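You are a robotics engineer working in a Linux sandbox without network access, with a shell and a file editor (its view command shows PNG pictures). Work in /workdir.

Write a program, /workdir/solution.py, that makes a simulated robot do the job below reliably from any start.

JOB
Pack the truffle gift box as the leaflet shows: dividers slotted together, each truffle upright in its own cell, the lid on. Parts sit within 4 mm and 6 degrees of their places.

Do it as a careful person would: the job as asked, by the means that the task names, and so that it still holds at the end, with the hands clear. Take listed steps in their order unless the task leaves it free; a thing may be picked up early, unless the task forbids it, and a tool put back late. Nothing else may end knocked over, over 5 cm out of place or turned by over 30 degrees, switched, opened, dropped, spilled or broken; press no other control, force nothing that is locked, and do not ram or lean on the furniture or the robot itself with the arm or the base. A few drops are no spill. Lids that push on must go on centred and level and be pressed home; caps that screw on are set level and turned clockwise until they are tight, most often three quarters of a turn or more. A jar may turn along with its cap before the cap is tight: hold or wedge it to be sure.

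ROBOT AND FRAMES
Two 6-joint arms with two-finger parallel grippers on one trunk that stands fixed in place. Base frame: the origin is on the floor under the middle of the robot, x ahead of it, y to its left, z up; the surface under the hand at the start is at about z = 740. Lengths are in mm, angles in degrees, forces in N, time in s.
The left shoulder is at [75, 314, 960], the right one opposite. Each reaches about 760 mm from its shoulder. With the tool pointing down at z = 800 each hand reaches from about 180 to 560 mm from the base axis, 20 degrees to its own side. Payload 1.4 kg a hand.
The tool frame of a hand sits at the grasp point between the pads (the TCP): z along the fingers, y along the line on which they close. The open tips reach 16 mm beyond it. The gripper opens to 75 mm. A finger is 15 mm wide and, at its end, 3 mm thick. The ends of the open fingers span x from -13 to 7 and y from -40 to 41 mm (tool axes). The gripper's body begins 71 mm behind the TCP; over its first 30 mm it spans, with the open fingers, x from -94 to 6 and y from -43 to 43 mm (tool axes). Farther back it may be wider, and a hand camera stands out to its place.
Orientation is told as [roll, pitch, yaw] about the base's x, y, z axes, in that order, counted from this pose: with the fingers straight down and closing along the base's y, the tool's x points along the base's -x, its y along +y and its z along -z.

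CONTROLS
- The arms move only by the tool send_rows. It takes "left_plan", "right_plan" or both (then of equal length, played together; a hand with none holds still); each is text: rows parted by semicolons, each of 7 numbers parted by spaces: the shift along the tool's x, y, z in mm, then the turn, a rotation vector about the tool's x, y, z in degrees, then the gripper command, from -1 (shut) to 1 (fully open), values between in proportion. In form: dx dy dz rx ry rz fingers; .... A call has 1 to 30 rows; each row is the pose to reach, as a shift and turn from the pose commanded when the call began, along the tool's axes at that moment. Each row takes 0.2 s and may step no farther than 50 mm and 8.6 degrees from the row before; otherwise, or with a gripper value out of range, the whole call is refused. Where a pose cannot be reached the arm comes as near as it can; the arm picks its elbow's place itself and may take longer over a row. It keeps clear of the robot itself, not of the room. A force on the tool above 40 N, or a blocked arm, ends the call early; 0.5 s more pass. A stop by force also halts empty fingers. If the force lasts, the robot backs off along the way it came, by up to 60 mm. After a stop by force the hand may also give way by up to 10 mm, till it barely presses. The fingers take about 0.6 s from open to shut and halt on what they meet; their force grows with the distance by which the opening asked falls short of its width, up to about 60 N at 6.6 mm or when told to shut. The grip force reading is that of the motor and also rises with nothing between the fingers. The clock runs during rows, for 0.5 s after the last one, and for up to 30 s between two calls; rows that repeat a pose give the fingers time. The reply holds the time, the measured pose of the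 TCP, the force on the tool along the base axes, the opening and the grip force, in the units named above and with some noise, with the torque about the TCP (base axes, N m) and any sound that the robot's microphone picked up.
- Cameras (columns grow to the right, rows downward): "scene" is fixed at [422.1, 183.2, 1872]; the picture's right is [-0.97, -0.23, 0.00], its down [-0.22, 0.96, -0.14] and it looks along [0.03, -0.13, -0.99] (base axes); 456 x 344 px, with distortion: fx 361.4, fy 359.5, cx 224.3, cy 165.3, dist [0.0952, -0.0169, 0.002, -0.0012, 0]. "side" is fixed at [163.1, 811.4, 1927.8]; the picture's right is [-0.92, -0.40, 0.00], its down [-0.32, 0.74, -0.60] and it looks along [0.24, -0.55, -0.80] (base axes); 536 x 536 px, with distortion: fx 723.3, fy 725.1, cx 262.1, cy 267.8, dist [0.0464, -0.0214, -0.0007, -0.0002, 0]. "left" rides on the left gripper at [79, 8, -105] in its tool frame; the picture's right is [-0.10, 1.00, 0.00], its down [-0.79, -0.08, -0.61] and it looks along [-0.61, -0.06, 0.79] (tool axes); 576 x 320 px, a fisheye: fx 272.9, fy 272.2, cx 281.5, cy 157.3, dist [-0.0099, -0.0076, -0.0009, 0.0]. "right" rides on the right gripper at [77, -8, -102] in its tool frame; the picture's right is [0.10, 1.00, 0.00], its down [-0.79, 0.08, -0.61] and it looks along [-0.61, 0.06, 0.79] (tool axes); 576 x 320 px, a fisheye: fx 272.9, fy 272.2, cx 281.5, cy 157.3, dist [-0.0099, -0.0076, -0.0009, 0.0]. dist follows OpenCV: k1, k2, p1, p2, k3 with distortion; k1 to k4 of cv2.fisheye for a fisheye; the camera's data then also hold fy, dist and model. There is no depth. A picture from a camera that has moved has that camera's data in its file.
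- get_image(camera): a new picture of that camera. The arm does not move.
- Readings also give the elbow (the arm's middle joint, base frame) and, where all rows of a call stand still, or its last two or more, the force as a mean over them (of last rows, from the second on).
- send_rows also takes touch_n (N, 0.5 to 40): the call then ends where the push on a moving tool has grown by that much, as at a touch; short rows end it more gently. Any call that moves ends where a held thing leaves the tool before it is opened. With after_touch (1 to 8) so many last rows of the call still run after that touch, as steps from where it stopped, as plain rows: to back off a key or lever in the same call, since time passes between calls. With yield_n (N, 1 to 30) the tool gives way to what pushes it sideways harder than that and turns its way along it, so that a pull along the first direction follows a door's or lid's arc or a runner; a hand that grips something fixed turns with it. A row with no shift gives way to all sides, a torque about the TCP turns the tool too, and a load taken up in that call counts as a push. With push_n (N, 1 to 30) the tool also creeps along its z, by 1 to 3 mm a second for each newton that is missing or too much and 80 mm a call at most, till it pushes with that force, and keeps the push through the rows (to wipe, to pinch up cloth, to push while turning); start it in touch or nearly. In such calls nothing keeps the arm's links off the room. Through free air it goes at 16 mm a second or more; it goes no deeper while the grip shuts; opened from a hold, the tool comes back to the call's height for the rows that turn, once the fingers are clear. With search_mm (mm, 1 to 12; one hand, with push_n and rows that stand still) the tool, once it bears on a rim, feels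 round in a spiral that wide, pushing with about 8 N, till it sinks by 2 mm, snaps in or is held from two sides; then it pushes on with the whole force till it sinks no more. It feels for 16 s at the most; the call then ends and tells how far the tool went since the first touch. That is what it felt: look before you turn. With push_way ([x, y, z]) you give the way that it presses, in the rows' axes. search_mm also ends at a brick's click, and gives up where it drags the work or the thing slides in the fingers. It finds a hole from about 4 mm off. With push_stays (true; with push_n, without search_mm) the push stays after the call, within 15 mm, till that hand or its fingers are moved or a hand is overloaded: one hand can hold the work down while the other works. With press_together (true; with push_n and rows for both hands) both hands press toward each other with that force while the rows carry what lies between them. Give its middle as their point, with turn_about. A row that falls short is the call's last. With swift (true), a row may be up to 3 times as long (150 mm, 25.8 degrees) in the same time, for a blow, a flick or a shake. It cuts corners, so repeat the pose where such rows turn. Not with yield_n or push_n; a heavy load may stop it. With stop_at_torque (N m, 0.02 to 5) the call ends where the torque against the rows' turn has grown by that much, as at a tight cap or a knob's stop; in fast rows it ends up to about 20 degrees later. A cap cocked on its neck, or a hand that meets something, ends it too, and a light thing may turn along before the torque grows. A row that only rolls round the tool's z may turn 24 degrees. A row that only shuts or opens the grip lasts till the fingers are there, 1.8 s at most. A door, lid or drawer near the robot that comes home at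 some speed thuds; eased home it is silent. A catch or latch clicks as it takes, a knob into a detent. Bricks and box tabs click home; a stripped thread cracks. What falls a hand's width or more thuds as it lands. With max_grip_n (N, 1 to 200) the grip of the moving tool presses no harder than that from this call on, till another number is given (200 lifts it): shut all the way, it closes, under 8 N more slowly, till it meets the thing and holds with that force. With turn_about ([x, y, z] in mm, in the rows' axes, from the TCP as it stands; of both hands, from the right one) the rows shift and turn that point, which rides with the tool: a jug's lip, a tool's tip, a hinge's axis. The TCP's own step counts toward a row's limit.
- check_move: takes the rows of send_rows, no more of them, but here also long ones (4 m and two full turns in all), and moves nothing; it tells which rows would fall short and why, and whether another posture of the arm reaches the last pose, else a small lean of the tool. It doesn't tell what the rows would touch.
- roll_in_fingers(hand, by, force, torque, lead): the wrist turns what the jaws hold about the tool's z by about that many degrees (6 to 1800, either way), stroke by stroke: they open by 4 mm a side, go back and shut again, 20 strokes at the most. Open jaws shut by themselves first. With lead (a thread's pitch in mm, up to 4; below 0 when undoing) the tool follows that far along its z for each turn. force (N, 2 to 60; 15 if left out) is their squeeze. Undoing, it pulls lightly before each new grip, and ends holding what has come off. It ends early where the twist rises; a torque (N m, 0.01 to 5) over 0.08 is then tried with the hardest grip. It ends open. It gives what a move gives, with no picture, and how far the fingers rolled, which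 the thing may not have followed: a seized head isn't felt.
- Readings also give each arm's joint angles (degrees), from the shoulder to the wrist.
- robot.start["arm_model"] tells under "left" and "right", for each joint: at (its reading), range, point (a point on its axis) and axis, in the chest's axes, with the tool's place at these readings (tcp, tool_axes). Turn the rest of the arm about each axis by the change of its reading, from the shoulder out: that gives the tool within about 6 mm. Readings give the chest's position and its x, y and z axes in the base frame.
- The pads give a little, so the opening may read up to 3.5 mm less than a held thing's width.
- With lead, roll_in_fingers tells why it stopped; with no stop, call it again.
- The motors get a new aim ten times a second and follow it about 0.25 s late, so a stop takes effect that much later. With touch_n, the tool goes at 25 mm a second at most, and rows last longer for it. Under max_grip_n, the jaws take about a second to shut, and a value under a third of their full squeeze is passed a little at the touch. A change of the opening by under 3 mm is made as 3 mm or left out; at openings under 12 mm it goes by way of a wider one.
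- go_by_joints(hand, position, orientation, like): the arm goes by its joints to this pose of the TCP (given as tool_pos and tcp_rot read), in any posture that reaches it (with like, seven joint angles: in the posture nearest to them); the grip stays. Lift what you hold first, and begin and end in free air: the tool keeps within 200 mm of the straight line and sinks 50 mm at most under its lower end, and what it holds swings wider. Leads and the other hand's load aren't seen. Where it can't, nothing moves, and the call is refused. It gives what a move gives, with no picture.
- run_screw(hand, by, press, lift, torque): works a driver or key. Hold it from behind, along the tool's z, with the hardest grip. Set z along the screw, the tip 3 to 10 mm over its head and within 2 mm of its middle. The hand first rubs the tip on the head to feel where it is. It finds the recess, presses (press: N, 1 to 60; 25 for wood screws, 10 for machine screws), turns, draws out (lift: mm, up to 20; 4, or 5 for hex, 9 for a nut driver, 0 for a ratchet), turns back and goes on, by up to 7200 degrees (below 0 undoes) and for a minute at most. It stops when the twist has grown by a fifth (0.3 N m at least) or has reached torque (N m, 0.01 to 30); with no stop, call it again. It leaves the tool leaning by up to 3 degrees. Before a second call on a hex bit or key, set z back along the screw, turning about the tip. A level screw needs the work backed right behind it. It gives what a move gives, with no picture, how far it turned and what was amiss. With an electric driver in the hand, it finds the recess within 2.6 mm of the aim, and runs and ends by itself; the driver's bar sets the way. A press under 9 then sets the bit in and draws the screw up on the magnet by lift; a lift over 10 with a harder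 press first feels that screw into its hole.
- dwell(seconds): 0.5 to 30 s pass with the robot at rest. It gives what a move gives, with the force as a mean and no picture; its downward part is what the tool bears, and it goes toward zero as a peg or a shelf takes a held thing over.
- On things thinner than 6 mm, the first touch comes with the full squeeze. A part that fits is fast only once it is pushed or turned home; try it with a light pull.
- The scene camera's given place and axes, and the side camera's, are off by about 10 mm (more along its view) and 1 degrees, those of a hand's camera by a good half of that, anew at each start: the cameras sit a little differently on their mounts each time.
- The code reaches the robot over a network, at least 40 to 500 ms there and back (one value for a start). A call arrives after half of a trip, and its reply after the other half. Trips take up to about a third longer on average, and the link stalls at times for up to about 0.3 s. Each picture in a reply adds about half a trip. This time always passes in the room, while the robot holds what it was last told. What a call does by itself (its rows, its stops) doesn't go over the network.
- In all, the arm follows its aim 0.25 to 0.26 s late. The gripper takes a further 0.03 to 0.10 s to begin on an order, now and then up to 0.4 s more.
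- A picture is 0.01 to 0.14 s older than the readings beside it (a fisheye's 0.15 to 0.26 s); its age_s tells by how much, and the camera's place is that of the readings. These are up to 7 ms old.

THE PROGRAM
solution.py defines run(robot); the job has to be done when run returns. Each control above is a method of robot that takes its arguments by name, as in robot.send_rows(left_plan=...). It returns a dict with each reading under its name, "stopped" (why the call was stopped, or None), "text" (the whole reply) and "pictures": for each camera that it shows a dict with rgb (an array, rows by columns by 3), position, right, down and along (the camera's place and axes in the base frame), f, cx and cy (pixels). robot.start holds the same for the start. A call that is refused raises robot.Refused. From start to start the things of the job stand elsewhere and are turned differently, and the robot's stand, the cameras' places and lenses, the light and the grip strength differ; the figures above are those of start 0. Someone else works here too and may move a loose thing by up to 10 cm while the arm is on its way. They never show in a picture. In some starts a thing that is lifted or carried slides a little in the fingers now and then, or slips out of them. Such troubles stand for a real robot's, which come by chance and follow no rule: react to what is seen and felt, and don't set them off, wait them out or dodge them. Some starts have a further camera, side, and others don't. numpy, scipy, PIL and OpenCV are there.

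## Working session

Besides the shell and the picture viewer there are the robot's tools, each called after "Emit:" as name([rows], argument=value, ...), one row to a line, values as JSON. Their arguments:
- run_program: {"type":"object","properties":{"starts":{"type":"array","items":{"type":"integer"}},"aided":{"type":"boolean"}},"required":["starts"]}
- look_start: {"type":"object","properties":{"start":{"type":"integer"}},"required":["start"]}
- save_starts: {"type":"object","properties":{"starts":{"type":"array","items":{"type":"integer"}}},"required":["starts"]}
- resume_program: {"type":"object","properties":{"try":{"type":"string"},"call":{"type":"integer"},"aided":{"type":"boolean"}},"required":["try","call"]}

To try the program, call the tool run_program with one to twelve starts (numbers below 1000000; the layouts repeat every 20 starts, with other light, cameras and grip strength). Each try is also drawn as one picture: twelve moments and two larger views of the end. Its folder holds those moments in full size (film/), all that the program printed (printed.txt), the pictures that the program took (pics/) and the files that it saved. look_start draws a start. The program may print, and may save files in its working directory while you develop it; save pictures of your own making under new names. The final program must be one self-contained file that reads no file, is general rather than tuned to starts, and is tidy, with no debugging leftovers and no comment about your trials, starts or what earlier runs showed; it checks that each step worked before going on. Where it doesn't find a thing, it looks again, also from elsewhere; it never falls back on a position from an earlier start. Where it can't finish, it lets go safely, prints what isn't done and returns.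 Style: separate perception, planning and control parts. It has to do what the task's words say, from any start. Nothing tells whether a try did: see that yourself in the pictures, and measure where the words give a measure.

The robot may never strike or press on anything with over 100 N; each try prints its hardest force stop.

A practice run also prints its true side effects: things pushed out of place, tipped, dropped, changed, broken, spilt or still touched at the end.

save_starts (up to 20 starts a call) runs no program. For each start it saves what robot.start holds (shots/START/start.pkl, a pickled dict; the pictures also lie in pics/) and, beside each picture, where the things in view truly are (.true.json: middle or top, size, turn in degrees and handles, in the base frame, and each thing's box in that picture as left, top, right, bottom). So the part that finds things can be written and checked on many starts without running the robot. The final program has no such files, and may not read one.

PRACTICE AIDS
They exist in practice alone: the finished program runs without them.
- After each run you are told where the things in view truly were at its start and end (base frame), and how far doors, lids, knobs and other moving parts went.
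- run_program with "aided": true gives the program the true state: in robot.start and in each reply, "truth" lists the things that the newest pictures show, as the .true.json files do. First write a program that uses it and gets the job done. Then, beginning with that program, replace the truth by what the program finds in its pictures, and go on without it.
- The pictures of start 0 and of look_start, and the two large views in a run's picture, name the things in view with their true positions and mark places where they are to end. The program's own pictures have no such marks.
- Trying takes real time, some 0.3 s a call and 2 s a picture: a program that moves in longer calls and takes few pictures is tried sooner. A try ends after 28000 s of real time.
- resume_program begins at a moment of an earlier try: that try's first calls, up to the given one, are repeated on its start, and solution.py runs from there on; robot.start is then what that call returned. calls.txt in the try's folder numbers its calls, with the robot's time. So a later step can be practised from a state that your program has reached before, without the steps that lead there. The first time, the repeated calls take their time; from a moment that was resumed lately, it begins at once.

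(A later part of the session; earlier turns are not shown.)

```bash
cd /workdir && sed -n 1,330p src/70_skills.py
```

```text
def wake(arm):
    """Parks the arm and finds how its camera sits."""
    with suppress(Trouble):
        arm.swing_to(parking_pose(arm.side))
    for yaw in (0, -25, 25):
        arm.move(parking_pose(arm.side) @ turn(z=yaw * arm.side))
        shots = []
        for opening in (20, 45, Arm.OPEN):
            arm.fingers(opening)
            shots.append((arm.eye.picture(), arm.opening))
        if arm.eye.fit_mount(shots):
            break


def find(arm, site):
    """Looks for the box or the lid where it is thought to be and where it last was, from one side after the other."""
    arm.attend(site)
    guesses = [site.pose] + [T for T in [site.last_seen] if T is not None and apart(T, site.pose) > 40]
    for ahead, aside, height, yaw in ((-80, 0, 110, 0), (-110, 50, 160, -20), (-110, -50, 160, 20)):
        for site.pose in (T for T in guesses if T[1, 3] * arm.side > -170):
            arm.move(viewpoint(arm, site.pose, ahead, aside, height, yaw, 20), opening=Arm.OPEN)
            if arm.eye.look(site, (UNKNOWN, FAR), least=0.55):
                return
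    raise Trouble("can't find the " + site.name)


def hover_over(arm, site, plan_grip, heights, opening):
    """Comes down over a site, looking at each height, and plans anew if it has been shifted. Returns the grip."""
    for _ in range(4):
        grip = plan_grip()
        for height in heights:
            arm.move(shift(z=height) @ site.pose @ grip, opening=opening)
            arm.see(site)
            if apart(arm.pose, site.pose @ grip) > 15:
                break
        else:
            return grip
    raise Trouble("the looks at the %s don't agree" % site.name)


def fetch_box(arm, box):
    """Draws the box to the work place by an end wall."""
    end = inverse(box.pose) @ facing(box.pose, 90 * arm.side)
    depth, opening = (9, 14) if box.things else (12, 30)
    grip = hover_over(arm, box, lambda: end @ wall_grip(arm, box.pose @ end, depth), (45, 18), opening)
    arm.move(box.pose @ grip, step=15, touching=True)
    arm.fingers(2.5, rest=4)
    box.pose = flat_pose(*WORK_PLACE, TABLE_Z, 90 * arm.side) @ inverse(end)
    arm.move(shift(z=1) @ box.pose @ grip, step=15, touching=True)
    arm.fingers(min(opening, 20))
    arm.move(shift(z=50) @ arm.pose)


def calibrate(arm, box):
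    """Learns the arm's errors by looking at the box from three sides."""
    sightings = []
    arm.attend(box)
    for ahead, aside, height, yaw in ((-60, 0, 110, 0), (-20, 55, 90, -35), (-20, -55, 90, 35)):
        arm.move(viewpoint(arm, box.pose, ahead, aside, height, yaw), opening=Arm.OPEN)
        arm.see(box, *((NEAR, UNKNOWN) if sightings else (UNKNOWN, FAR)))
        sightings.append((arm.read_pose, inverse(arm.pose) @ box.pose))
        if not arm.eye.learn(box, sightings):
            arm.set_errors(np.zeros(3), np.zeros(3))
            raise Trouble("the looks at the box don't agree")


def look_round(arm, site, stances, spot=np.eye(4)):
    """Views of a spot in the site's frame, posed in that frame."""
    views = []
    arm.attend(site)
    for ahead, aside, height, yaw in stances:
        arm.move(viewpoint(arm, site.pose @ spot, ahead, aside, height + spot[2, 3], yaw), opening=Arm.OPEN)
        view = arm.eye.look(site, [(*spread, 1.5, 0.4) for spread in ((4, 1) if views else (18, 2.5), (35, 6))])
        views += [view] if view else []
    if not views:
        raise Trouble("can't find the " + site.name)
    return views


def next_stances(tray):
    tray.surveys += 1
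    return ROUND_TRAY + SURVEY_SHIFTS[(tray.surveys - 1) % len(SURVEY_SHIFTS)]


def survey(arm, tray, box, lid):
    """Finds the dividers and the truffles on the tray and next to it."""
    tray.things = []
    views = look_round(arm, tray, next_stances(tray))
    survey_tray(tray, views, box, lid)
    arm.eye.grey = views[0].grey
    note("survey", tell(tray))


def seek_card(arm, tray, box, kind):
    """Finds a card that was lost on its way from the tray to the box; returns it and the site that it is near."""
    for site, stances in ((tray, next_stances(tray)), (box, ROUND_BOX)):
        middle = spot_card(site, without_cards(look_round(arm, site, stances), site, (tray, box)))
        if middle is not None:
            views = without_cards(look_round(arm, site, ROUND_CARD, middle), site, (tray, box))
            card = find_dropped(views, kind, middle, parts_of((tray, box), site.pose))
            if card:
                note("sought", (site.pose @ card.place @ shift(z=11))[:3, 3], heading(site.pose @ card.place), float(lean_of(card.place)), truth(kind, site.pose @ card.place))
                return site, card
    raise Trouble("can't find the lost " + kind)


def aim_at(arm, site, thing, grip, heights, opening):
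    """Comes down over a thing, looking at each height; grip is the tool's pose in the thing's frame."""
    arm.attend(site)
    for height in heights:
        for _ in range(3):
            arm.move(shift(z=height) @ site.pose @ thing.place @ grip, opening=opening)
            if site.fit(thing, [arm.see(site, NEAR)], (4, 3, 1)) < 0.45:
                raise Trouble("lost sight of the " + thing.kind)
            if apart(arm.pose, site.pose @ thing.place @ grip) < 3 + height / 8:
                break


def pull_tray(arm, tray, wanted):
    """Draws the tray near by a divider, till the hand can take all of them upright."""
    def reach_with(card, way, spare):
        return arm.reaches(shift(-way, 0, 60) @ tray.pose @ card.place @ card_pinch(card.shape), spare)

    cards = sorted((thing for thing in tray.things if isinstance(thing.shape, Divider)), key=tray.distance)
    for card in cards:
        card.place = facing_on(tray, card.place, -45 * arm.side)
    if reach_with(wanted, 0, 8):
        return
    way = next((way for way in range(0, 200, 10) if reach_with(cards[-1], way, 22)), None)
    if way is None:
        raise Trouble("can't reach the " + wanted.kind)
    start = tray.pose @ cards[0].place
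    hook = inverse(start) @ least_lean(arm, lambda roll: card_grip(start, depth=11, roll=roll * arm.side))
    aim_at(arm, tray, cards[0], hook, (70, 25), 18)
    start = tray.pose @ cards[0].place
    tray.home = tray.pose if tray.home is None else tray.home
    arm.move(start @ hook, step=15)
    # The wrist bends under the pull and would lift the card, so the path sinks.
    end = card_grip(shift(-way - 35, -8 * arm.side) @ start, depth=20)
    arm.move(shift(-30, 0, -8) @ start @ hook, end, step=10, touching=True)
    slack = shift(6) @ card_grip(flat_pose(*arm.pose[:2, 3], start[2, 3], heading(start)), depth=18)
    arm.move(slack, step=10, touching=True)
    tray.pose = shift(*(arm.pose[:2, 3] - start[:2, 3]) + (3, 0)) @ tray.pose
    arm.rise(45)
    arm.see(tray, (8, 3, 2, 0.5))
    note("pulled", tray.pose[:3, 3], heading(tray.pose), truth("long"))


def return_tray(arm, tray):
    """Pushes the tray back to where it stood, with a fingertip on each side of its near edge's middle."""
    arm.attend(tray)
    for _ in range(4):
        arm.move(viewpoint(arm, tray.pose, -125, 0, 130), opening=Arm.OPEN)
        arm.see(tray, (10, 4, 1.5, 0.4))
        note("pushed", tray.pose[:3, 3], heading(tray.pose), tray.home[:3, 3], heading(tray.home))
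        if apart(tray.pose, tray.home) < 30:
            return
        edge = (-TRAY_SIZE[0], 0, 2)
        start, end = facing(tray.pose, 0) @ tips_at(edge), facing(tray.home, 0) @ tips_at(edge, pitch=10)
        arm.move(shift(-14, 0, 70) @ start, shift(-14, 0, 20) @ start)
        arm.move(shift(-14) @ start, shift(15) @ start, shift(25) @ end, step=10, touching=True)
        tray.pose = shift(*(arm.pose[:2, 3] - start[:2, 3])) @ tray.pose
        arm.move(shift(-20) @ arm.pose, shift(-20, 0, 70) @ arm.pose)
    raise Trouble("the %s doesn't slide back" % tray.name)


def see_box(arm, box, **options):
    """The two arms' errors differ, so this allows more than the box is fetched to."""
    view = arm.see(box, **options)
    if not at_work_place(box, 70, 22):
        raise Trouble("the box has moved")
    return view


def offset(arm, box, place, **options):
    """Looks how far the load is from a place in the box, along that place's axes."""
    miss = untwist(inverse(place) @ arm.eye.hand_in(see_box(arm, box, **options)) @ arm.load.held)
    note("offset", miss, truth("box"), truth(arm.load.kind, box.pose @ place))
    return miss


def check_grip(arm):
    """A thick load has gone if the fingers have shut."""
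    if arm.opening < 16:
        kind, arm.load = arm.load.kind, None
        raise Trouble("the %s isn't in the fingers" % kind)


def check_load(arm, view):
    """Finds whether the load is still in the fingers, and how it lies there now."""
    load = arm.load
    if load.shape in UPRIGHT.values():
        held = arm.eye.card_in_hand(view, load.shape, load.held)
        if held is None:
            arm.load = None
            raise Trouble("the %s isn't in the fingers" % load.kind)
    else:
        check_grip(arm)
        held = arm.eye.in_hand(view, TRUFFLE, load.held, (2, 0.3, 2, 0.01, 0.01, 0.01)) if load.shape is TRUFFLE else None
    load.held = load.held if held is None else held


def put_back(arm):
    """Sets the load down where it was taken from."""
    site = arm.load.source
    arm.attend(site)
    down = arm.carrying_to(site.pose @ arm.load.place)
    arm.move(at_height(arm.pose, TABLE_Z + 110), at_height(down, TABLE_Z + 110), touching=True)
    arm.move(down, step=10, touching=True)
    arm.let_go(arm.opening + 8)
    arm.rise(60, step=15)


def straddle_card(arm, site, card):
    """Sets the fingers astride a card's top. If it leans, they lean half as much, and their closing does the rest."""
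    card.place = facing_on(site, card.place, -45 * arm.side)
    lean = lean_of(card.place)
    grip = card_pinch(card.shape, -lean / 2)
    aim_at(arm, site, card, grip, (45, 14), 14 + abs(lean) / 5)
    arm.settle(site.pose @ card.place @ grip, within=1.2)
    error = untwist(inverse(site.pose @ card.place) @ arm.pose @ inverse(grip))
    card.held = inverse(twist(error * IN_PLANE) @ card_pinch(card.shape))


def take_card(arm, site, card):
    straddle_card(arm, site, card)
    arm.grip(site, card, 30)
    arm.rise(12, step=4, rest=0, touching=True)
    arm.rise(60)


def take_lying_card(arm, site, card, tray, box):
    """Lifts a card by its edges, so lightly that it doesn't buckle."""
    if card.place[2, 1] * arm.side < 0:
        card.place = card.place @ turn(z=180)
    grip = edge_pinch(arm, site, card, box, parts_of((tray, box)))
    hover_over(arm, site, lambda: card.place @ grip, (50, 18), ASTRIDE)
    arm.move(site.pose @ card.place @ grip, step=5, touching=True)
    arm.rise(max(arm.pose[2, 3] - arm.goal[2, 3], 0), touching=True)
    card.shape, card.held = Dropped(card.shape), inverse(grip)
    arm.grip(site, card, 4)
    arm.rise(12, step=4, rest=0, touching=True)
    arm.rise(58, step=15)
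    check_grip(arm)


def hand_over(giver, taker, box):
    """Turns a card that is held by its edges upright, and passes it to the other hand, which takes it by its faces."""
    giver.attend(box)
    giver.move(*(giver.carrying_to(meeting_place(giver, box, *stage)) for stage in ((90, 160), (20, 0))), step=20)
    check_grip(giver)
    air = Site("air", AIR)
    air.pose = shift(z=TABLE_Z)
    middle = inverse(air.pose) @ giver.pose @ giver.load.held @ shift(z=CARD_HEIGHT / 2)
    taker.attend(box)
    card = find_dropped(look_round(taker, air, ROUND_CARD, middle), giver.load.kind, middle, [])
    note("meet", (air.pose @ middle)[:3, 3], card and ((air.pose @ card.place @ shift(z=11))[:3, 3], heading(card.place), float(lean_of(card.place))), truth(giver.load.kind, middle))
    if not card or abs(lean_of(card.place)) > STEEPEST:
        raise Trouble("lost sight of the " + giver.load.kind)
    straddle_card(taker, air, card)
    with suppress(Trouble):   # the card may turn out of the giver's light grip, which is told as a loss
        taker.fingers(0, rest=7, max_grip_n=30)
    taker.grip(air, card, 30)
    card.source, card.place = giver.load.source, giver.load.place
    giver.let_go(ASTRIDE)
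    giver.move(giver.goal @ shift(z=-50), step=15)
    taker.rise(25)
    giver.park()


def carry_over(arm, box, place):
    """Brings the load to a place over the box, also if the box has been shifted; returns the view from there."""
    arm.attend(box)
    for _ in range(3):
        arm.move(arm.carrying_to(box.pose @ place))
        view = see_box(arm, box)
        if apart(arm.pose, arm.carrying_to(box.pose @ place)) < 8:
            return view
    raise Trouble("the looks at the box don't agree")


def level_card(arm, box, rest, press):
    """Stands the card on something flat, so that it turns level in a light grip."""
    card = arm.load
    check_load(arm, carry_over(arm, box, at_height(rest, CLEAR)))
    arm.move(arm.carrying_to(box.pose @ at_height(rest, WINDOW + 12)), arm.carrying_to(box.pose @ shift(z=-press) @ rest),
             step=10, touching=True, max_grip_n=5)
    believed = arm.eye.hand_in(see_box(arm, box, keep=False)) @ card.held
    slip = untwist(inverse(believed) @ flat_pose(*believed[:2, 3], rest[2, 3], heading(believed)))
    note("level", slip, truth(card.kind, box.pose @ rest))
    if slip[2] < -8:
        raise Trouble("the %s doesn't get down into the box" % card.kind)
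    card.held = card.held @ twist(slip * IN_PLANE)
    arm.fingers(0, rest=2, max_grip_n=60)
    arm.move(arm.carrying_to(box.pose @ at_height(rest, WINDOW + 2)), step=10)
    see_box(arm, box)


def skew(card, miss):
    """How far the card's worse end is off its line."""
    return abs(miss[1]) + card.shape.half * abs(np.radians(miss[5]))


def line_up_card(arm, box, hover):
    """Turns the card straight between the walls, which centre it lengthwise, and brings it over its slots.

    Each correction ends on the way down, so that the joints' friction acts as it will in the slots.
    Returns False if the card has come to rest on something.
    """
    card, goal = arm.load, arm.carrying_to(box.pose @ hover)
    arm.move(shift(z=2) @ goal, step=7, rest=0, touching=True)
    for _ in range(5):
        arm.move(shift(z=6) @ goal, goal, step=7, touching=True)
        miss = offset(arm, box, hover)
        if miss[2] > 2 and arm.force[2] > 6:
            return False
        card.held = card.held @ shift(np.clip(miss[0], -1, 1) - miss[0])
        if skew(card, miss) < 1.0 and miss[2] < 2:
            break
        goal = arm.steered_to(arm.carrying_to(box.pose @ hover))
    return True


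def regrip_card(arm, box, place, height):
    """Takes a new hold of a card that stands in its slots, this far above its place. It may drop meanwhile."""
    grip = card_pinch(arm.load.shape)
    arm.move(shift(z=1) @ arm.pose, touching=True)
    arm.fingers(12)
```

```bash
cd /workdir && sed -n 330,620p src/70_skills.py
```

```text
    arm.fingers(12)
    arm.settle(box.pose @ shift(z=height / 3) @ place @ grip, within=1.5, tries=2)
    arm.fingers(0, rest=7, max_grip_n=30)
    arm.load.held = inverse(grip)


def slot_card(arm, box, place):
    """Lowers the card and tells whether it is home. It is pushed only lightly, since it wedges in the box if it tilts.

    If it has slid in the fingers, these may be what keeps it from going home.
    """
    card = arm.load
    arm.sink(HOVER - BOX_WALL + 9)
    miss = offset(arm, box, place, keep=False)
    if 2 < miss[2] < 8:
        arm.rise(-miss[2] - 2, step=3, touching=True)
        miss = offset(arm, box, place, keep=False)
    if skew(card, miss) > 3.5:
        return False
    if 3 <= miss[2] < CARD_HEIGHT - 3.5 and np.linalg.norm((card_pinch(card.shape) @ card.held)[:3, 3]) > 5:
        regrip_card(arm, box, place, miss[2])
    return miss[2] < 3


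def set_card(arm, box, place):
    card = arm.load
    for press, aside in ((10, 0), (6, 0), (6, -1), (6, 1), (6, -2), (6, 2)):
        level_card(arm, box, card_rest(card.shape, place), press)
        hover = at_height(place, HOVER) @ shift(y=aside)
        if line_up_card(arm, box, hover) and slot_card(arm, box, place):
            break
        arm.move(*(arm.carrying_to(box.pose @ at_height(hover, z)) for z in (WINDOW, CLEAR)), step=8, touching=True)
    else:
        raise Trouble("the %s doesn't go home" % card.kind)
    arm.let_go(16)
    arm.rise(50)
    if not find_seated(box, look_into(arm, box), card.kind, place):
        raise Trouble("the %s isn't in its slots" % card.kind)


def take_truffle(arm, tray, truffle, cell):
    grip = truffle_grip(cell)
    truffle.place = inverse(tray.pose) @ facing_arm(arm, tray.pose @ truffle.place)
    aim_at(arm, tray, truffle, grip, (30,), AROUND)
    for _ in range(3):
        arm.move(tray.pose @ truffle.place @ grip, step=10)
        view = arm.see(tray, NEAR)
        if tray.fit(truffle, [view]) < 0.45:
            raise Trouble("lost sight of the " + truffle.kind)
        miss = difference(inverse(truffle.place) @ arm.eye.hand_in(view), grip)
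        note("reach", miss)
        if np.all(np.abs(miss[:3]) < (2.0, 2.5, 1.3)):
            break
    else:
        if np.any(np.abs(miss[:3]) > 4):
            raise Trouble("can't get at the " + truffle.kind)
    truffle.held = centred(inverse(arm.eye.hand_in(view)) @ truffle.place, Truffle.CENTRE)
    arm.grip(tray, truffle, 4)
    arm.rise(60, step=15, rest=0, touching=True)
    check_grip(arm)


def steer(arm, box, tool, within, tries):
    """Works the tool to a pose in the box's frame, by sight."""
    for _ in range(tries):
        miss = difference(arm.eye.hand_in(see_box(arm, box)), tool)
        note("steer", miss)
        if np.hypot(*miss[:2]) < within and -2.5 < miss[2] < 1.3:
            break
        if arm.force[2] > 6:
            raise Trouble("the %s hand doesn't get into the cell" % arm.hand)
        arm.move(arm.steered_to(box.pose @ tool), step=5, touching=True)


def enter_cell(arm, box, tool):
    """Lowers the tool to a pose in the box's frame, with a stop above the dividers."""
    arm.settle(box.pose @ shift(z=12) @ tool, within=1.5, tries=2)
    steer(arm, box, shift(z=12) @ tool, 2.0, 2)
    arm.move(arm.steered_to(box.pose @ tool), step=6, touching=True)
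    steer(arm, box, tool, 1.1, 3)


def set_truffle(arm, box, place):
    """Stands the truffle in its cell. The fingers narrow on their way out, so that they can't take the dividers along."""
    truffle = arm.load
    check_load(arm, carry_over(arm, box, shift(z=48) @ place))
    enter_cell(arm, box, place @ shift(*RELEASE) @ inverse(truffle.held))
    check_grip(arm)
    arm.let_go(IN_CELL)
    truffle.place = place
    box.things.append(truffle)
    arm.rise(13, step=5, touching=True)
    arm.fingers(IN_CELL - 5, rest=2)
    arm.rise(32, step=16)
    view = see_box(arm, box)
    if box.fit(truffle, [view], (3, 3, 1)) < 0.55 or not flavour(box, [view], truffle):
        check_cell(box, look_into(arm, box), place)
    if truffle not in box.things:
        raise Trouble("the %s isn't in its cell" % truffle.kind)
    note("placed", untwist(inverse(place) @ truffle.place)[:2], 1.2, truth("box"), truth(truffle.kind, box.pose @ place))


def centre_truffle(arm, box, truffle, cell):
    tool, opening = centring_pinch(arm, box, truffle, cell)
    arm.attend(box)
    arm.move(at_height(arm.goal, max(arm.goal[2, 3], TABLE_Z + 80)), box.pose @ shift(z=40) @ tool, opening=IN_CELL)
    see_box(arm, box)
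    enter_cell(arm, box, tool)
    with suppress(Trouble):   # the fingers may ride over its top, which is told as a loss
        arm.fingers(opening, rest=5, max_grip_n=3)
    arm.fingers(opening + 7)
    arm.rise(40, step=10)
    box.fit(truffle, [see_box(arm, box)], (3, 3, 1))
    note("centred", truffle.place[:2, 3] - cell[:2, 3], truth(truffle.kind, box.pose @ cell))


def look_into(arm, box, viewpoints=INTO_CELLS):
    views = []
    arm.attend(box)
    for stance in viewpoints:
        arm.move(viewpoint(arm, box.pose, *stance), opening=Arm.OPEN)
        views.append(see_box(arm, box))
    return views


def take_stray(arm, site, truffle, grip):
    """Takes a truffle from wherever it lies. The hand goes by the truffle alone, since the site may be out of view."""
    spot = Site(truffle.kind, truffle.shape)
    spot.pose = site.pose @ truffle.place
    covers = [(shape, inverse(spot.pose) @ T) for shape, T in obstacles([site], spot.pose)]
    arm.attend(site)
    arm.attend(spot)
    arm.move(at_height(arm.goal, max(arm.goal[2, 3], TABLE_Z + 110)), shift(z=75) @ spot.pose @ grip, opening=AROUND - 4)
    for height, spread in ((45, 8), (22, 4), (0, 3)):
        arm.settle(shift(z=height) @ spot.pose @ grip, within=1.5, tries=2)
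        arm.see(spot, (spread, 0.001, 1.5, 0.001), covers=covers)
    arm.settle(spot.pose @ grip, within=1.2, tries=2)
    note("stray", spot.pose[:3, 3], truth("truffle", spot.pose))
    arm.grip(site, truffle, 4)
    arm.rise(60, step=15, rest=0, touching=True)


def take_out(arm, box, truffle, cell):
    """Takes a truffle from a cell, where there is room for the fingers only once it is in the middle."""
    if apart(truffle.place, cell) > 2:
        centre_truffle(arm, box, truffle, cell)
    tool = cell @ truffle_grip(cell)
    arm.attend(box)
    arm.move(at_height(arm.goal, max(arm.goal[2, 3], TABLE_Z + 80)), box.pose @ shift(z=45) @ tool, opening=IN_CELL)
    see_box(arm, box)
    enter_cell(arm, box, shift(z=RELEASE[2]) @ tool)
    arm.sink(6)
    note("out", difference(arm.eye.hand_in(see_box(arm, box, keep=False)), tool), arm.force, truth("truffle", box.pose @ cell))
    arm.grip(box, truffle, 4)
    arm.rise(15, step=4, rest=0, touching=True)
    arm.rise(45, step=15, rest=0, touching=True)


def rescue(arm, site, truffle, tray, sites):
    """Stands a stray truffle on a free spot of the tray, as nearly upright as one grip allows."""
    parts = obstacles(sites, site.pose @ truffle.place)
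    cell = next((place for _, place in TRUFFLES if site.shape is BOX and in_cell(truffle, place)), None)
    if cell is None:
        grip, last_grip = righting_grips(arm, site.pose @ truffle.place, truffle.shape.axis, parts)
    else:
        cell = facing_on(site, cell, -45 * arm.side)
        last_grip = truffle_grip(cell)
    spot = free_spot(arm, tray, last_grip, parts)
    if cell is None:
        take_stray(arm, site, truffle, grip)
    else:
        take_out(arm, site, truffle, cell)
    truffle.kind, truffle.source, truffle.place, truffle.held = "stray truffle", tray, shift(z=1) @ spot, inverse(last_grip)
    check_grip(arm)
    put_back(arm)
    note("rescued", truth("truffle", tray.pose @ spot))


def take_lid(arm, site):
    site.pose = facing(site.pose, 90)
    site.home = site.pose if site.home is None else site.home
    arm.attend(site)
    grip = hover_over(arm, site, lambda: knob_grip(arm, (site.pose, site.home)), (35,), 48)
    arm.move(shift(z=20) @ site.pose @ grip)
    arm.settle(site.pose @ grip, within=1.5)
    hand = arm.eye.hand_in(arm.see(site, NEAR, keep=False))
    note("knob", difference(hand, grip))
    lid = Thing("lid", LID, np.eye(4))
    lid.held = centred(inverse(hand), (0, 0, KNOB_FOOT))
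    arm.grip(site, lid, 45)
    arm.rise(24, step=6, rest=0, touching=True)
    arm.move(shift(-130, 0, 78) @ arm.goal, step=15)
    check_grip(arm)


def watch_box(arm, box):
    arm.park()
    arm.attend(box)
    arm.move(watching_pose(arm, box), opening=Arm.OPEN)


def match_arms(arm, watcher, box):
    """Corrects the arm so that it reckons the box to be where the watching arm does."""
    arm.attend(box)
    arm.move(at_height(arm.goal, max(arm.goal[2, 3], TABLE_Z + 105)), lidding_pose(box), opening=Arm.OPEN)
    hand = arm.eye.hand_in(see_box(arm, box))
    see_box(watcher, box)
    note("match", difference(box.pose @ hand, arm.pose))
    arm.correct(difference(box.pose @ hand, arm.pose))


def see_lid(watcher, box, guess, spread=(2, 2, 2, 1, 1, 1)):
    """The lid's pose in the box's frame."""
    view = watcher.see(box, (2, 0.7, 0.3, 0.1), covers=[(LID, guess)], least=0.3)
    hand = watcher.eye.hand_in(view)
    seen = watcher.eye.in_hand(view, LID, inverse(hand) @ guess, spread, (14, 14, 5, 2, 2, 2))
    if seen is None:
        raise Trouble("lost sight of the lid")
    note("lid", untwist(hand @ seen), truth("box"), truth("lid"))
    return hand @ seen


def is_seated(lid, seat):
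    miss = untwist(inverse(seat) @ lid)
    return np.hypot(*miss[:2]) < 3.5 and miss[2] < 2.8 and np.hypot(*miss[3:5]) < 1.3 and abs(miss[5]) < 2.5


def is_closed(watcher, box):
    with suppress(Trouble):
        return is_seated(see_lid(watcher, box, lid_seat(box)), lid_seat(box))
    return False


def set_lid(arm, watcher, box):
    """Puts the lid on and presses it home, guided by the other hand's camera."""
    def moved(lid, goal, spread=(2, 2, 2, 1, 1, 1), touching=False):
        before = arm.pose
        if touching:
            arm.move(goal, step=3, touching=True)
        else:
            arm.settle(goal, within=0.5)
        check_grip(arm)
        return see_lid(watcher, box, inverse(box.pose) @ arm.pose @ inverse(before) @ box.pose @ lid, spread)

    seat = lid_seat(box)
    arm.attend(box)
    arm.move(*(arm.carrying_to(box.pose @ shift(z=z) @ seat) for z in (75, 25)), step=25)
    check_grip(arm)
    lid = see_lid(watcher, box, shift(z=25) @ seat, (5, 5, 5, 3, 3, 3))
    for aside in ((0, 0), (0, 1), (-1, 0), (1, -1), (0, -1), (1, 0)):
        above = seat @ shift(*aside, LID_SKIRT + 4) @ shift(*LID_LEAD)
        for _ in range(4):
            lid = moved(lid, box.pose @ above @ inverse(box.pose @ lid) @ arm.pose)
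            miss = untwist(inverse(above) @ lid)
            if np.abs(miss[:2]).max() + 1.5 * abs(miss[5]) < 0.8:
                break
        lid = moved(lid, shift(z=-LID_SKIRT - 8 - miss[2]) @ arm.goal, (2, 2, 3, 2, 2, 1), touching=True)
        if is_seated(lid, seat):
            break
        lid = moved(lid, shift(z=LID_SKIRT + 10) @ arm.goal, (2, 2, 3, 2, 2, 1), touching=True)
    else:
        raise Trouble("the lid doesn't go on")
    arm.rise(-10, step=3, touching=True)
    arm.rise(11, touching=True)
    arm.let_go(48)
    arm.rise(70, step=15)
    if not is_closed(watcher, box):
        raise Trouble("the lid didn't stay on")


def jolted_truffles(arm, box):
    """Looks through the lid's panes, and returns the truffles that are off their places."""
    lid = Thing("lid", LID_FRAME, lid_seat(box))
    box.things.append(lid)
    try:
        views = look_into(arm, box)
        seen = [truffle for truffle in box.truffles if box.fit(truffle, views, (3, 3, 1)) > 0.55]
    finally:
        box.things.remove(lid)
    note("through", *["%+.1f,%+.1f" % tuple(t.place[:2, 3] - min((p for _, p in TRUFFLES), key=lambda p: apart(p, t.place))[:2, 3]) for t in seen])
    return [truffle for truffle in seen if min(apart(truffle.place, place) for _, place in TRUFFLES) > JOLTED]
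```

```bash
cd /workdir && cat src/80_job.py
```

```text
class Packer:
    """The job, step by step. A step that runs into trouble is begun again after a fresh look round."""

    TRIES = 5

    def __init__(self, robot):
        self.robot = robot
        self.left, self.right = self.arms = [Arm(robot, hand) for hand in ("left", "right")]
        self.box, self.lid = Site("box", BOX), Site("lid", LID)
        self.trays = {arm: Site(arm.hand + " tray", TRAY) for arm in self.arms}
        self.box_at_hand = self.troubled = False
        self.taken = None   # for the card under way: its arm, itself, and what else stood on its tray
        self.reopenings = 0
        self.steps = self.plan()

    def plan(self):
        """The steps, as (name, function, its arguments)."""
        return ([("wake the %s arm" % arm.hand, wake, arm) for arm in (self.right, self.left)]
                + [("find the box, the lid and the trays", self.take_overview)]
                + [("calibrate the %s arm" % arm.hand, self.calibrate, arm) for arm in self.arms]
                + [("place a " + kind, self.place_card, kind, place) for kind, place in DIVIDERS]
                + [("place a %s truffle" % kind, self.place_truffle, kind, place) for kind, place in TRUFFLES]
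                + [("push the %s tray back" % arm.hand, self.tidy, arm) for arm in self.arms]
                + self.plan_closing())

    def plan_closing(self):
        return [("check the truffles", self.inspect), ("match the arms", self.match), ("put the lid on", self.close_box),
                ("check the truffles under the lid", self.inspect_closed)]

    def work(self):
        """Goes through the steps, and returns the names of those that aren't done."""
        undone = []
        while self.steps:
            checkpoint(self)
            name, step, *arguments = self.steps[0]
            if not any(self.attempt(name, step, arguments) for _ in range(self.TRIES)):
                if self.carrier or step not in (self.tidy, self.inspect, self.match):
                    break
                undone.append(name)
            self.steps.pop(0)
        return undone + [name for name, *_ in self.steps]

    def attempt(self, name, step, arguments):
        try:
            if self.troubled:
                self.recover()
            step(*arguments)
            self.troubled = False
        except Trouble as trouble:
            print("Trouble (%s): %s" % (name, trouble))
            note("TROUBLE", name, trouble)
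            self.troubled = True
        return not self.troubled

    @property
    def carrier(self):
        """The arm that holds something, if any."""
        return next((arm for arm in self.arms if arm.load), None)

    def use(self, arm):
        """Gives the work space to this arm."""
        for other in self.arms:
            if other is not arm:
                other.park()
        return arm

    def recover(self):
        """Clears the hands, and forgets what may have changed."""
        for arm in self.arms:
            if not arm.load and arm.asked_opening < 14:
                arm.fingers(arm.opening + 4 if arm.opening > 16 else 16)
            arm.park()
            if arm.load:
                check_load(arm, arm.eye.view())
            self.trays[arm].things = []
        self.box_at_hand = False
        self.take_overview()

    def take_overview(self):
        """Finds the sites with the fixed cameras."""
        for arm in self.arms:
            arm.park()
        sites = {"box": self.box, "lid": self.lid, "left": self.trays[self.left], "right": self.trays[self.right]}
        for camera in ("scene", "side", "scene"):
            if sites and camera in self.robot.start["pictures"]:
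                for name, found in overview(View(self.robot.get_image(camera=camera)["pictures"][camera])).items():
                    if found is not None and name in sites:
                        sites.pop(name).take_hint(found)
        for site in sites.values():
            if site.pose is None:
                raise Trouble("can't find the " + site.name)

    def bring_box(self):
        """Makes sure that the box stands at the work place."""
        for _ in range(4):
            if self.box_at_hand:
                return
            arm = self.use(self.right if self.left.load else self.left)
            find(arm, self.box)
            self.box_at_hand = at_work_place(self.box, 32, 14)
            if not self.box_at_hand:
                fetch_box(arm, self.box)
        raise Trouble("the box doesn't come along")

    def calibrate(self, arm):
        self.bring_box()
        calibrate(self.use(arm), self.box)

    def choose(self, kind):
        """The nearest loose part of this kind, and the arm that has it on its tray."""
        def choices():
            return [(arm, thing) for arm, tray in self.trays.items() for thing in tray.things if thing.kind == kind]

        for arm in sorted(self.arms, key=lambda arm: len(self.trays[arm].things)):
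            if not choices():
                survey(self.use(arm), self.trays[arm], self.box, self.lid)
        if not choices():
            raise Trouble("can't find a " + kind)
        return min(choices(), key=lambda choice: self.trays[choice[0]].distance(choice[1]))

    def packed(self, kind, place):
        upright = [thing for thing in self.box.things if thing.kind == kind and thing.shape not in TOPPLED]
        return next((thing for thing in upright if np.linalg.norm((thing.place - place)[:3, 3]) < 12), None)

    def rescue(self, arm, site, truffle):
        tray = self.trays[arm]
        rescue(self.use(arm), site, truffle, tray, [self.box, self.lid, *self.trays.values()])
        survey(arm, tray, self.box, self.lid)

    def gather_strays(self):
        """Takes stock of the box, and brings truffles that have gone astray in or near it to a tray."""
        arm = self.use(self.left)
        for _ in range(4):
            survey_box(self.box, look_into(arm, self.box, ROUND_BOX), self.trays.values())
            packed = [self.packed(kind, place) for kind, place in TRUFFLES]
            strays = [truffle for truffle in self.box.truffles if truffle not in packed]
            note("strays", tell(self.box), len(strays))
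            if not strays:
                return
            if not self.trays[arm].things:
                survey(arm, self.trays[arm], self.box, self.lid)
            self.rescue(arm, self.box, max(strays, key=lambda truffle: truffle.place[2, 3]))

    def ready_truffle(self, kind):
        """Like choose. A truffle that lies, or stands where the hand has no room, is looked at again and then set right."""
        for looks in range(5):
            arm, truffle = self.choose(kind)
            if is_ready(arm, self.trays[arm], truffle, self.box):
                return arm, truffle
            if looks:
                self.rescue(arm, self.trays[arm], truffle)
            else:
                survey(self.use(arm), self.trays[arm], self.box, self.lid)
        raise Trouble("can't stand a %s up" % kind)

    def pick_card(self, kind):
        """Takes up the card that was taken last, if it has gone astray, and otherwise the next one from its tray."""
        if self.taken and self.taken[1].source:
            arm, _, left_on_tray = self.taken
            self.trays[arm].things = left_on_tray
            site, card = seek_card(self.use(arm), self.trays[arm], self.box, kind)
            if abs(lean_of(card.place)) > STEEPEST:
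                take_lying_card(arm, site, card, self.trays[arm], self.box)
            else:
                take_card(arm, site, card)
        else:
            arm, card = self.choose(kind)
            self.taken = arm, card, [thing for thing in self.trays[arm].things if thing is not card]
            pull_tray(self.use(arm), self.trays[arm], card)
            take_card(arm, self.trays[arm], card)

    def place_card(self, kind, place):
        """Brings a divider from its tray to its place in the box, unless it is there."""
        self.bring_box()
        if self.troubled and not self.carrier and not self.packed(kind, place):
            find_seated(self.box, look_into(self.use(self.left), self.box), kind, place)
        if not self.packed(kind, place):
            if not self.carrier:
                self.pick_card(kind)
            if isinstance(self.carrier.load.shape, Dropped):
                hand_over(*sorted(self.arms, key=lambda arm: arm.load is None), self.box)
            set_card(self.use(self.carrier), self.box, facing_on(self.box, place, -45 * self.carrier.side))
        self.taken = None

    def place_truffle(self, kind, place):
        """The same for a truffle."""
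        if self.carrier and self.carrier.load.kind != kind:
            put_back(self.carrier)
        self.bring_box()
        if self.troubled and not self.carrier and not self.packed(kind, place):
            self.gather_strays()
        if not self.packed(kind, place):
            arm, truffle = (self.carrier, self.carrier.load) if self.carrier else self.ready_truffle(kind)
            place = facing_on(self.box, place, -45 * arm.side)
            if not self.use(arm).load:
                take_truffle(arm, self.trays[arm], truffle, place)
            set_truffle(arm, self.box, place)

    def tidy(self, arm):
        tray = self.trays[arm]
        if tray.home is not None:
            return_tray(self.use(arm), tray)

    def inspect(self):
        """Looks at all truffles once more, and sets right those that are missing or off their places."""
        for _ in range(4):
            for kind, place in TRUFFLES:
                self.place_truffle(kind, place)
            views = look_into(self.use(self.left), self.box)
            for _, place in TRUFFLES:
                check_cell(self.box, views, place)
            parts = [(self.packed(kind, place), place) for kind, place in TRUFFLES]
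            note("inspect", *["%+.1f,%+.1f" % tuple(t.place[:2, 3] - p[:2, 3]) if t else None for t, p in parts])
            if not all(truffle for truffle, _ in parts):
                raise Trouble("a truffle is missing from its cell")
            askew = [(truffle, place) for truffle, place in parts if apart(truffle.place, place) > TOLERANCE]
            if not askew:
                return
            for truffle, cell in askew:
                centre_truffle(self.left, self.box, truffle, cell)
        raise Trouble("a truffle stays off its place")

    def match(self):
        self.bring_box()
        self.right.attend(self.lid)   # so that the lid's site keeps the corrections as they are now
        watch_box(self.left, self.box)
        match_arms(self.right, self.left, self.box)

    @property
    def lid_is_over_box(self):
        return apart(self.lid.pose, self.box.last_seen) < BOX_SIZE[1]

    def close_box(self):
        arm, watcher = self.right, self.left
        if not arm.load:
            if self.lid_is_over_box:
                self.box.pose, self.lid.pose = self.box.last_seen, at_height(self.lid.pose, TABLE_Z + WINDOW)
                watch_box(watcher, self.box)
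                if is_closed(watcher, self.box):
                    return
            find(self.use(arm), self.lid)
            take_lid(arm, self.lid)
        self.bring_box()
        watch_box(watcher, self.box)
        see_box(watcher, self.box)
        set_lid(arm, watcher, self.box)

    def inspect_closed(self):
        """The box may have had a jolt while the lid went on: then it is opened, and the last steps are done anew."""
        if jolted_truffles(self.use(self.left), self.box):
            if self.reopenings == 2:
                raise Trouble("a truffle stays off its place")
            print("Truffles have shifted under the lid.")
            self.reopenings += 1
            self.lid.pose = self.box.pose @ lid_seat(self.box)
            self.steps += [("take the lid off again", self.open_box)] + self.plan_closing()

    def open_box(self):
        """Takes the lid back to where it lay, unless it slips off elsewhere."""
        arm = self.use(self.right)
        if not arm.load and self.lid_is_over_box:
            on_box = Site("lid", LID)   # a site of its own, since the arm's errors differ there
            on_box.pose, on_box.home = at_height(self.lid.pose, lid_seat(self.box)[2, 3] + TABLE_Z), self.lid.home
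            arm.attend(self.box)
            find(arm, on_box)
            take_lid(arm, on_box)
        if arm.load:
            self.lid.pose, arm.load.source = self.lid.home, self.lid
            put_back(arm)

    def withdraw(self):
        for arm in sorted(self.arms, key=lambda arm: arm.load is not None):
            with suppress(Trouble):
                if arm.load:
                    put_back(arm)
            with suppress(Trouble):
                arm.let_go(max(arm.opening + 3, 16) if arm.asked_opening < 14 else arm.asked_opening)
                arm.park()


def run(robot):
    packer = Packer(robot)
    undone = packer.work()
    packer.withdraw()
    for name in undone:
        print("Not done:", name)
```

```bash
cd /workdir && cat dev/strip.py dev/mk.sh dev/e8.py dev/dbg.py | head -220; ls runs/061_start6020 runs/061_start6020/pics | head -20; sed -n 575,612p runs/061_start6020/calls.txt | cut -c1-160
```

```text
"""strip.py RUN from to [cam] [step] -> /tmp/a.png"""
import sys,glob
from PIL import Image, ImageDraw
r,a,b=sys.argv[1],int(sys.argv[2]),int(sys.argv[3]); cam=sys.argv[4] if len(sys.argv)>4 else '*'; step=int(sys.argv[5]) if len(sys.argv)>5 else 1
num=lambda p:int(p.split('/')[-1].split('_')[0])
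fs=sorted((f for f in glob.glob(f'/workdir/runs/{r}/pics/*_{cam}.png') if a<=num(f)<=b),key=num)[::step][:20]
W=Image.new('RGB',(380*5,290*((len(fs)+4)//5)))
for k,f in enumerate(fs):
    i=Image.open(f).convert('RGB'); i=i.rotate(180).crop((90,30,470,320)) if 'scene' not in f else i.resize((380,290))
    ImageDraw.Draw(i).text((4,4),f.split('/')[-1][:-4],fill='yellow',font_size=18); W.paste(i,(380*(k%5),290*(k//5)))
W.save('/tmp/a.png'); print(len(fs))
cd /workdir; cat src/*.py dev/dbg.py dev/$1.py > solution.py; python -c "import ast;ast.parse(open('solution.py').read())"


def main(robot):
    if robot.start['t'] > 1:
        job = restore(robot)
    else:
        job = Packer(robot); watch({a.hand: a.eye for a in job.arms})
    undone = job.work()
    job.withdraw()
    if undone: print('Not done from', undone[0], len(undone))


import pickle, time
np.set_printoptions(precision=2, suppress=True, linewidth=200)
NOTES = open('notes.txt', 'w'); LOG = []; T0 = time.time(); STATE = {'n': 0, 'truth': None, 'pic': None}


def note(tag, *args, fit=None):
    print('%4d %4.0f %s' % (STATE['n'], time.time() - T0, tag), *['%.2f' % a if isinstance(a, float) else a for a in args], flush=True, file=NOTES)
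    if fit is not None and fit.sights:
        im = cv2.resize(fit.sights[0][0].rgb[..., ::-1], None, fx=2, fy=2, interpolation=cv2.INTER_CUBIC)
        for (view, _, _), (at, _), shown, good in zip(fit.sights, fit._outlines(fit.x), fit.shown, fit.matched):
            if view.rgb is not fit.sights[0][0].rgb: continue
            for u, g in zip(at[shown > 0], good[shown > 0]):
                x, y = np.rint(u * 2 + .5).astype(int); im[y:y + 2, x:x + 2] = (0, 255, 0) if g else (0, 0, 255)
        STATE['k'] = STATE.get('k', 0) + 1
        cv2.imwrite('fit_%03d_%03d_%s.jpg' % (STATE['n'], STATE['k'], tag), im[::-1, ::-1], [1, 93, cv2.IMWRITE_JPEG_SAMPLING_FACTOR, cv2.IMWRITE_JPEG_SAMPLING_FACTOR_444])


class Spy:
    def __init__(s, robot): s.robot = robot; s.start = robot.start; s.Refused = robot.Refused; s.last = robot.start

    def __getattr__(s, name):
        def call(**kw):
            STATE['n'] += 1
            r = getattr(s.robot, name)(**kw)
            if r.get('truth'): STATE['truth'] = r['truth']
            if name == 'get_image':
                LOG.append(dict(n=STATE['n'], cam=kw['camera'], pic={k: v for k, v in r['pictures'][kw['camera']].items() if k != 'rgb'}, truth=r.get('truth'),
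                                read={k: v for k, v in s.last.items() if k not in ('pictures', 'truth', 'text')},
                                state={k: copy.deepcopy(f()) for k, f in WATCH.items()}))
            else: s.last = r
            return r
        return call


WATCH = {}; MOVES = []
for _k, _s in enumerate(TOPPLED): globals()['TOPPLED_%d' % _k] = _s
del _s


def tell(site): return [(t.kind[:3],*(site.pose@t.place)[:3,3].round().astype(int).tolist())+(('az%d'%np.degrees(np.arctan2(*(site.pose[:3,:3]@t.shape.axis)[1::-1])),) if t.shape in TOPPLED else ()) for t in site.things if t.shape not in SEATED.values()]


_look = Eye.look
def look(self, site, spreads=(NEAR, FAR), covers=(), **kw):
    names = {id(v): k for k, v in globals().items() if isinstance(v, Shape)}; load = self.arm.load
    info = dict(shape=names[id(site.shape)], pose=site.pose, things=[(t.kind, names[id(t.shape)], t.place) for t in site.things],
                held=[(names[id(load.shape)], load.held)] if load else [], covers=[(names[id(s)], T) for s, T in covers], spreads=spreads)
    view = _look(self, site, spreads, covers, **kw)
    info['result'] = view.pose if view else None; LOG[-1]['look'] = info
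    return view
Eye.look = look


def watch(eyes):
    for h, e in eyes.items():
        WATCH[h] = lambda e=e: dict(mount=e.mount, pose=e.arm.pose, offsets=e.arm.offsets, drift=e.arm.drift, lean=e.arm.lean)


def checkpoint(job):
    save(job, '%02d' % len(job.steps)); note('step', job.steps[0][0])


def run(robot):
    try: main(Spy(robot))
    except Trouble as e: print('TROUBLE', e)
    finally: pickle.dump(LOG, open('log.pkl', 'wb'))


def save(job, name):
    """checkpoint for resume_program"""
    robot = job.robot
    class P(pickle.Pickler):
        def persistent_id(s, o):
            if o is robot: return 'robot'
            if isinstance(o, Shape): return next(k for k, v in globals().items() if v is o)
            if isinstance(o, (type, type(save))) and globals().get(o.__name__) is o: return o.__name__
            if isinstance(o, dict) and 'pictures' in o: return 'reply'
    steps, job.steps = job.steps, len(job.steps)
    P(open('cp_%s.pkl' % name, 'wb')).dump((STATE['n'], job)); job.steps = steps; note('checkpoint', name, 'call', STATE['n'])
    open('cp_%s.key' % name, 'w').write(repr(robot.last['left_tool_pos'] + robot.last['right_tool_pos']))


def restore(robot, path=None):
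    import glob
    if path is None:
        here = np.array(list(robot.start['left_tool_pos']) + list(robot.start['right_tool_pos']))
        keys = sorted(glob.glob('/workdir/runs/*/cp_*.key'), reverse=True)
        path = min(keys, key=lambda k: round(np.abs(np.array(eval(open(k).read())) - here).max(), 2))[:-3] + 'pkl'
    print('resumed', path)
    class U(pickle.Unpickler):
        def persistent_load(s, k): return robot if k == 'robot' else robot.start if k == 'reply' else globals()[k]
    STATE['n'], job = U(open(path, 'rb')).load(); watch({a.hand: a.eye for a in job.arms})
    age = int(path.split("/")[-2][:3]); job.steps = job.plan()[-job.steps - (age < 40) - (age < 46):]; job.__dict__.setdefault("reopenings", 0); job.__dict__.setdefault("taken", None); job.troubled = False
    return job


def truth(name, near=None):
    ts = [t for t in STATE['truth'] or [] if name in t['name']]
    if near is not None: ts = sorted(ts, key=lambda t: np.hypot(*(near[:2, 3] - t['centre'][:2])))[:1]
    return [(*[int(v) for v in t['centre']], int(t['yaw']), t['tilt']) for t in ts]


def report(site):
    print('site', site.pose[:3, 3], round(heading(site.pose), 1), [(t.kind[:5], *np.round((site.pose @ t.place)[:2, 3]).astype(int).tolist()) for t in site.things])
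runs/061_start6020:
calls.txt
film
film.png
pics
printed.txt
solution.py

runs/061_start6020/pics:
000_left.json
000_left.png
000_right.json
000_right.png
000_scene.json
000_scene.png
000_side.json
000_side.png
004_right.json
004_right.png
007_right.json
575 818.9 s send_rows
576 819.9 s send_rows
577 819.9 s get_image
578 822.3 s send_rows
579 822.4 s get_image
580 824.9 s send_rows
581 826.5 s send_rows
582 828.3 s send_rows
583 828.3 s get_image
584 833.1 s send_rows
585 833.1 s get_image
586 834.7 s send_rows
587 835.7 s send_rows
588 835.7 s get_image
589 837.3 s send_rows
590 837.4 s get_image
591 839.1 s send_rows
592 839.2 s get_image
593 840.7 s send_rows
594 840.8 s get_image
595 842.4 s send_rows
596 842.4 s get_image
597 845.4 s send_rows
598 846.9 s send_rows
599 848.7 s send_rows
600 848.8 s get_image
601 852.6 s send_rows
602 852.7 s get_image
603 856.1 s send_rows
604 856.1 s get_image
605 861.8 s send_rows
606 861.8 s get_image
607 863.4 s send_rows
608 864.4 s send_rows
609 864.4 s get_image
610 866.4 s send_rows
611 866.5 s get_image
612 868.0 s send_rows
```

```bash
cd /workdir && cat runs/061_start6035/printed.txt | cut -c1-300 | head -40; echo; cat runs/061_start6033/printed.txt | cut -c1-300 | head -30; ls runs/061_start6035
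```

```text
Truffles have shifted under the lid.

Truffles have shifted under the lid.
Trouble (check the truffles): a truffle stays off its place
calls.txt
film
film.png
pics
printed.txt
solution.py
```

```bash
cd /workdir && ls runs/061_start6020/pics | grep png | awk -F_ '$1>=570 && $1<=615' | tr '\n' ' '; python dev/strip.py 061_start6020 570 612 left
```

```text
570_left.png 573_left.png 575_left.png 577_left.png 582_left.png 584_left.png 586_left.png 588_left.png 590_left.png 593_left.png 597_left.png 599_left.png 601_left.png 606_left.png 608_left.png 610_left.png 612_left.png 17
```

View /tmp/a.png

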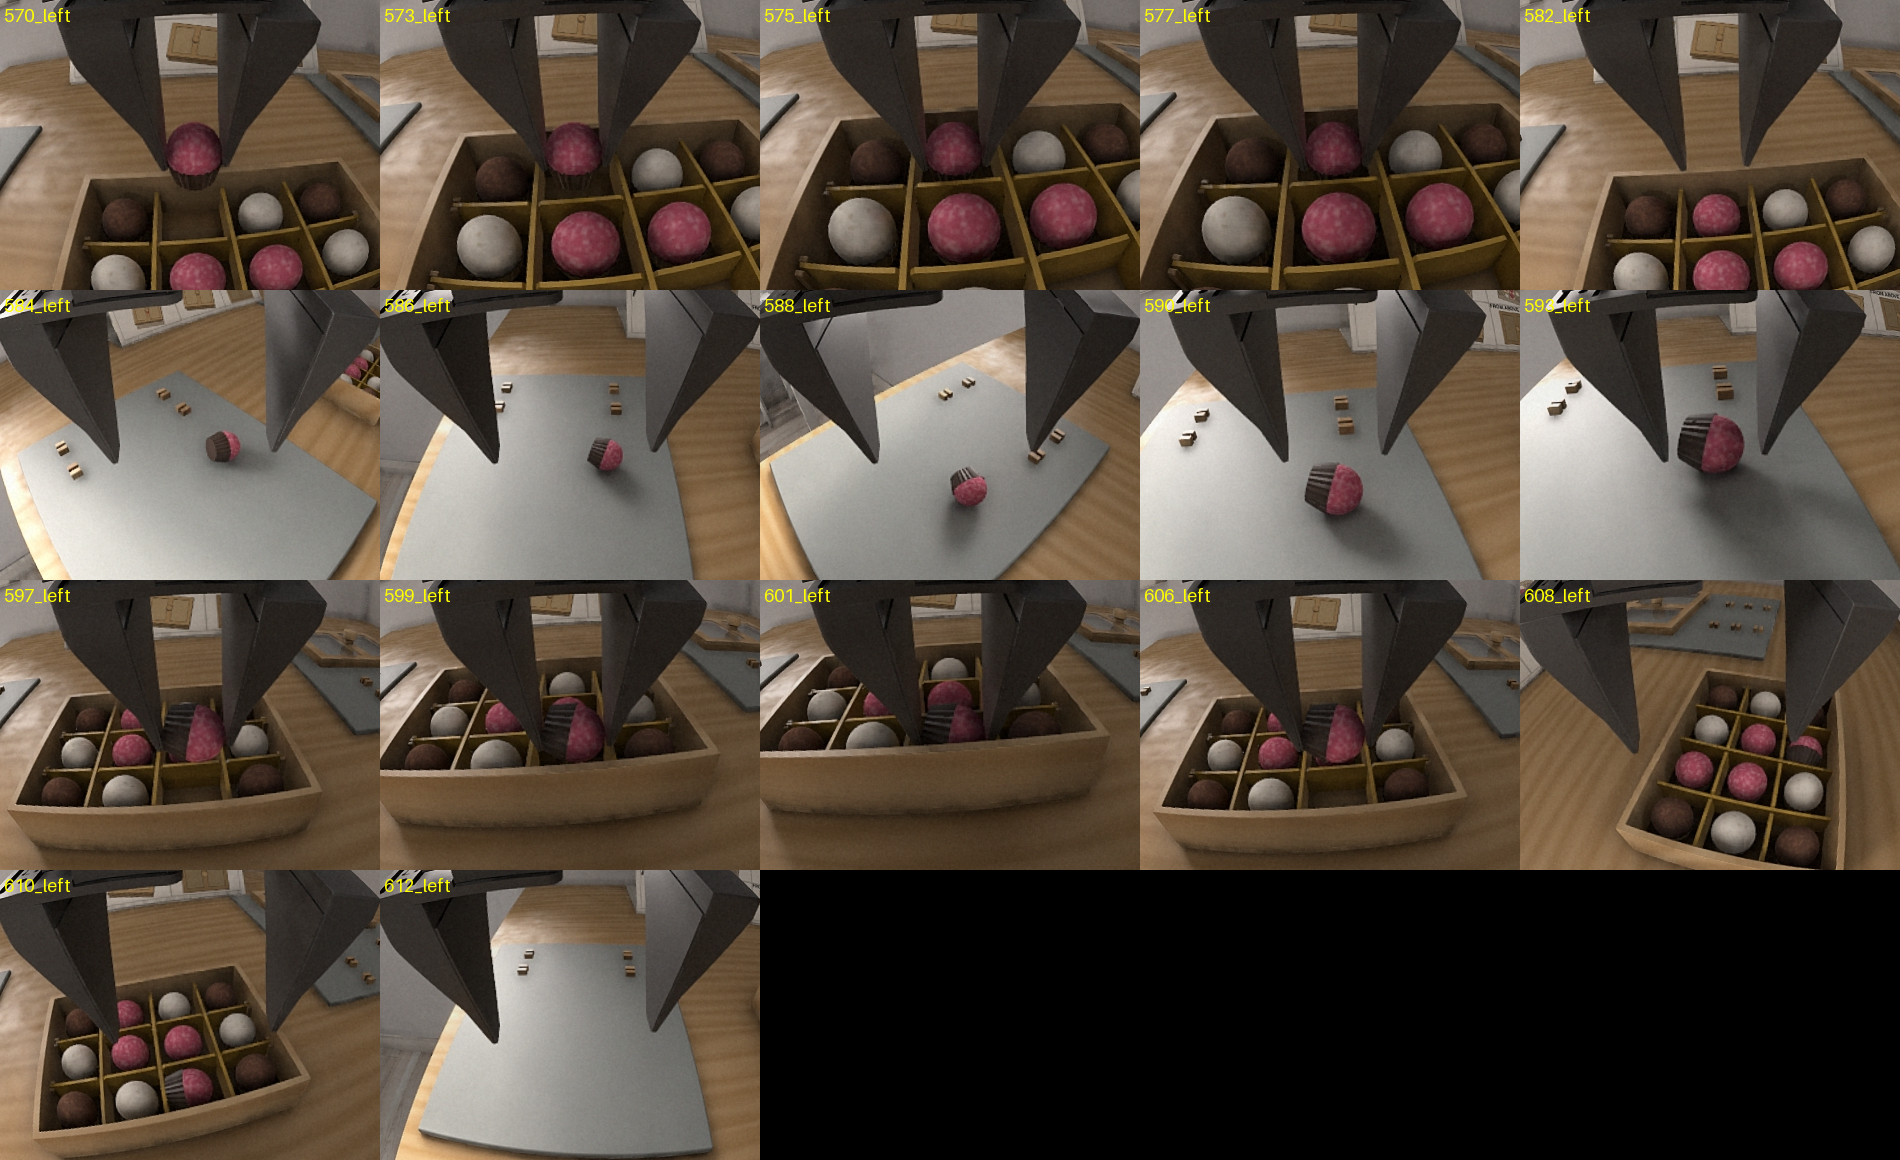

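```bash
cd /workdir && sh dev/mk.sh e8
```

```text
(no output)
```

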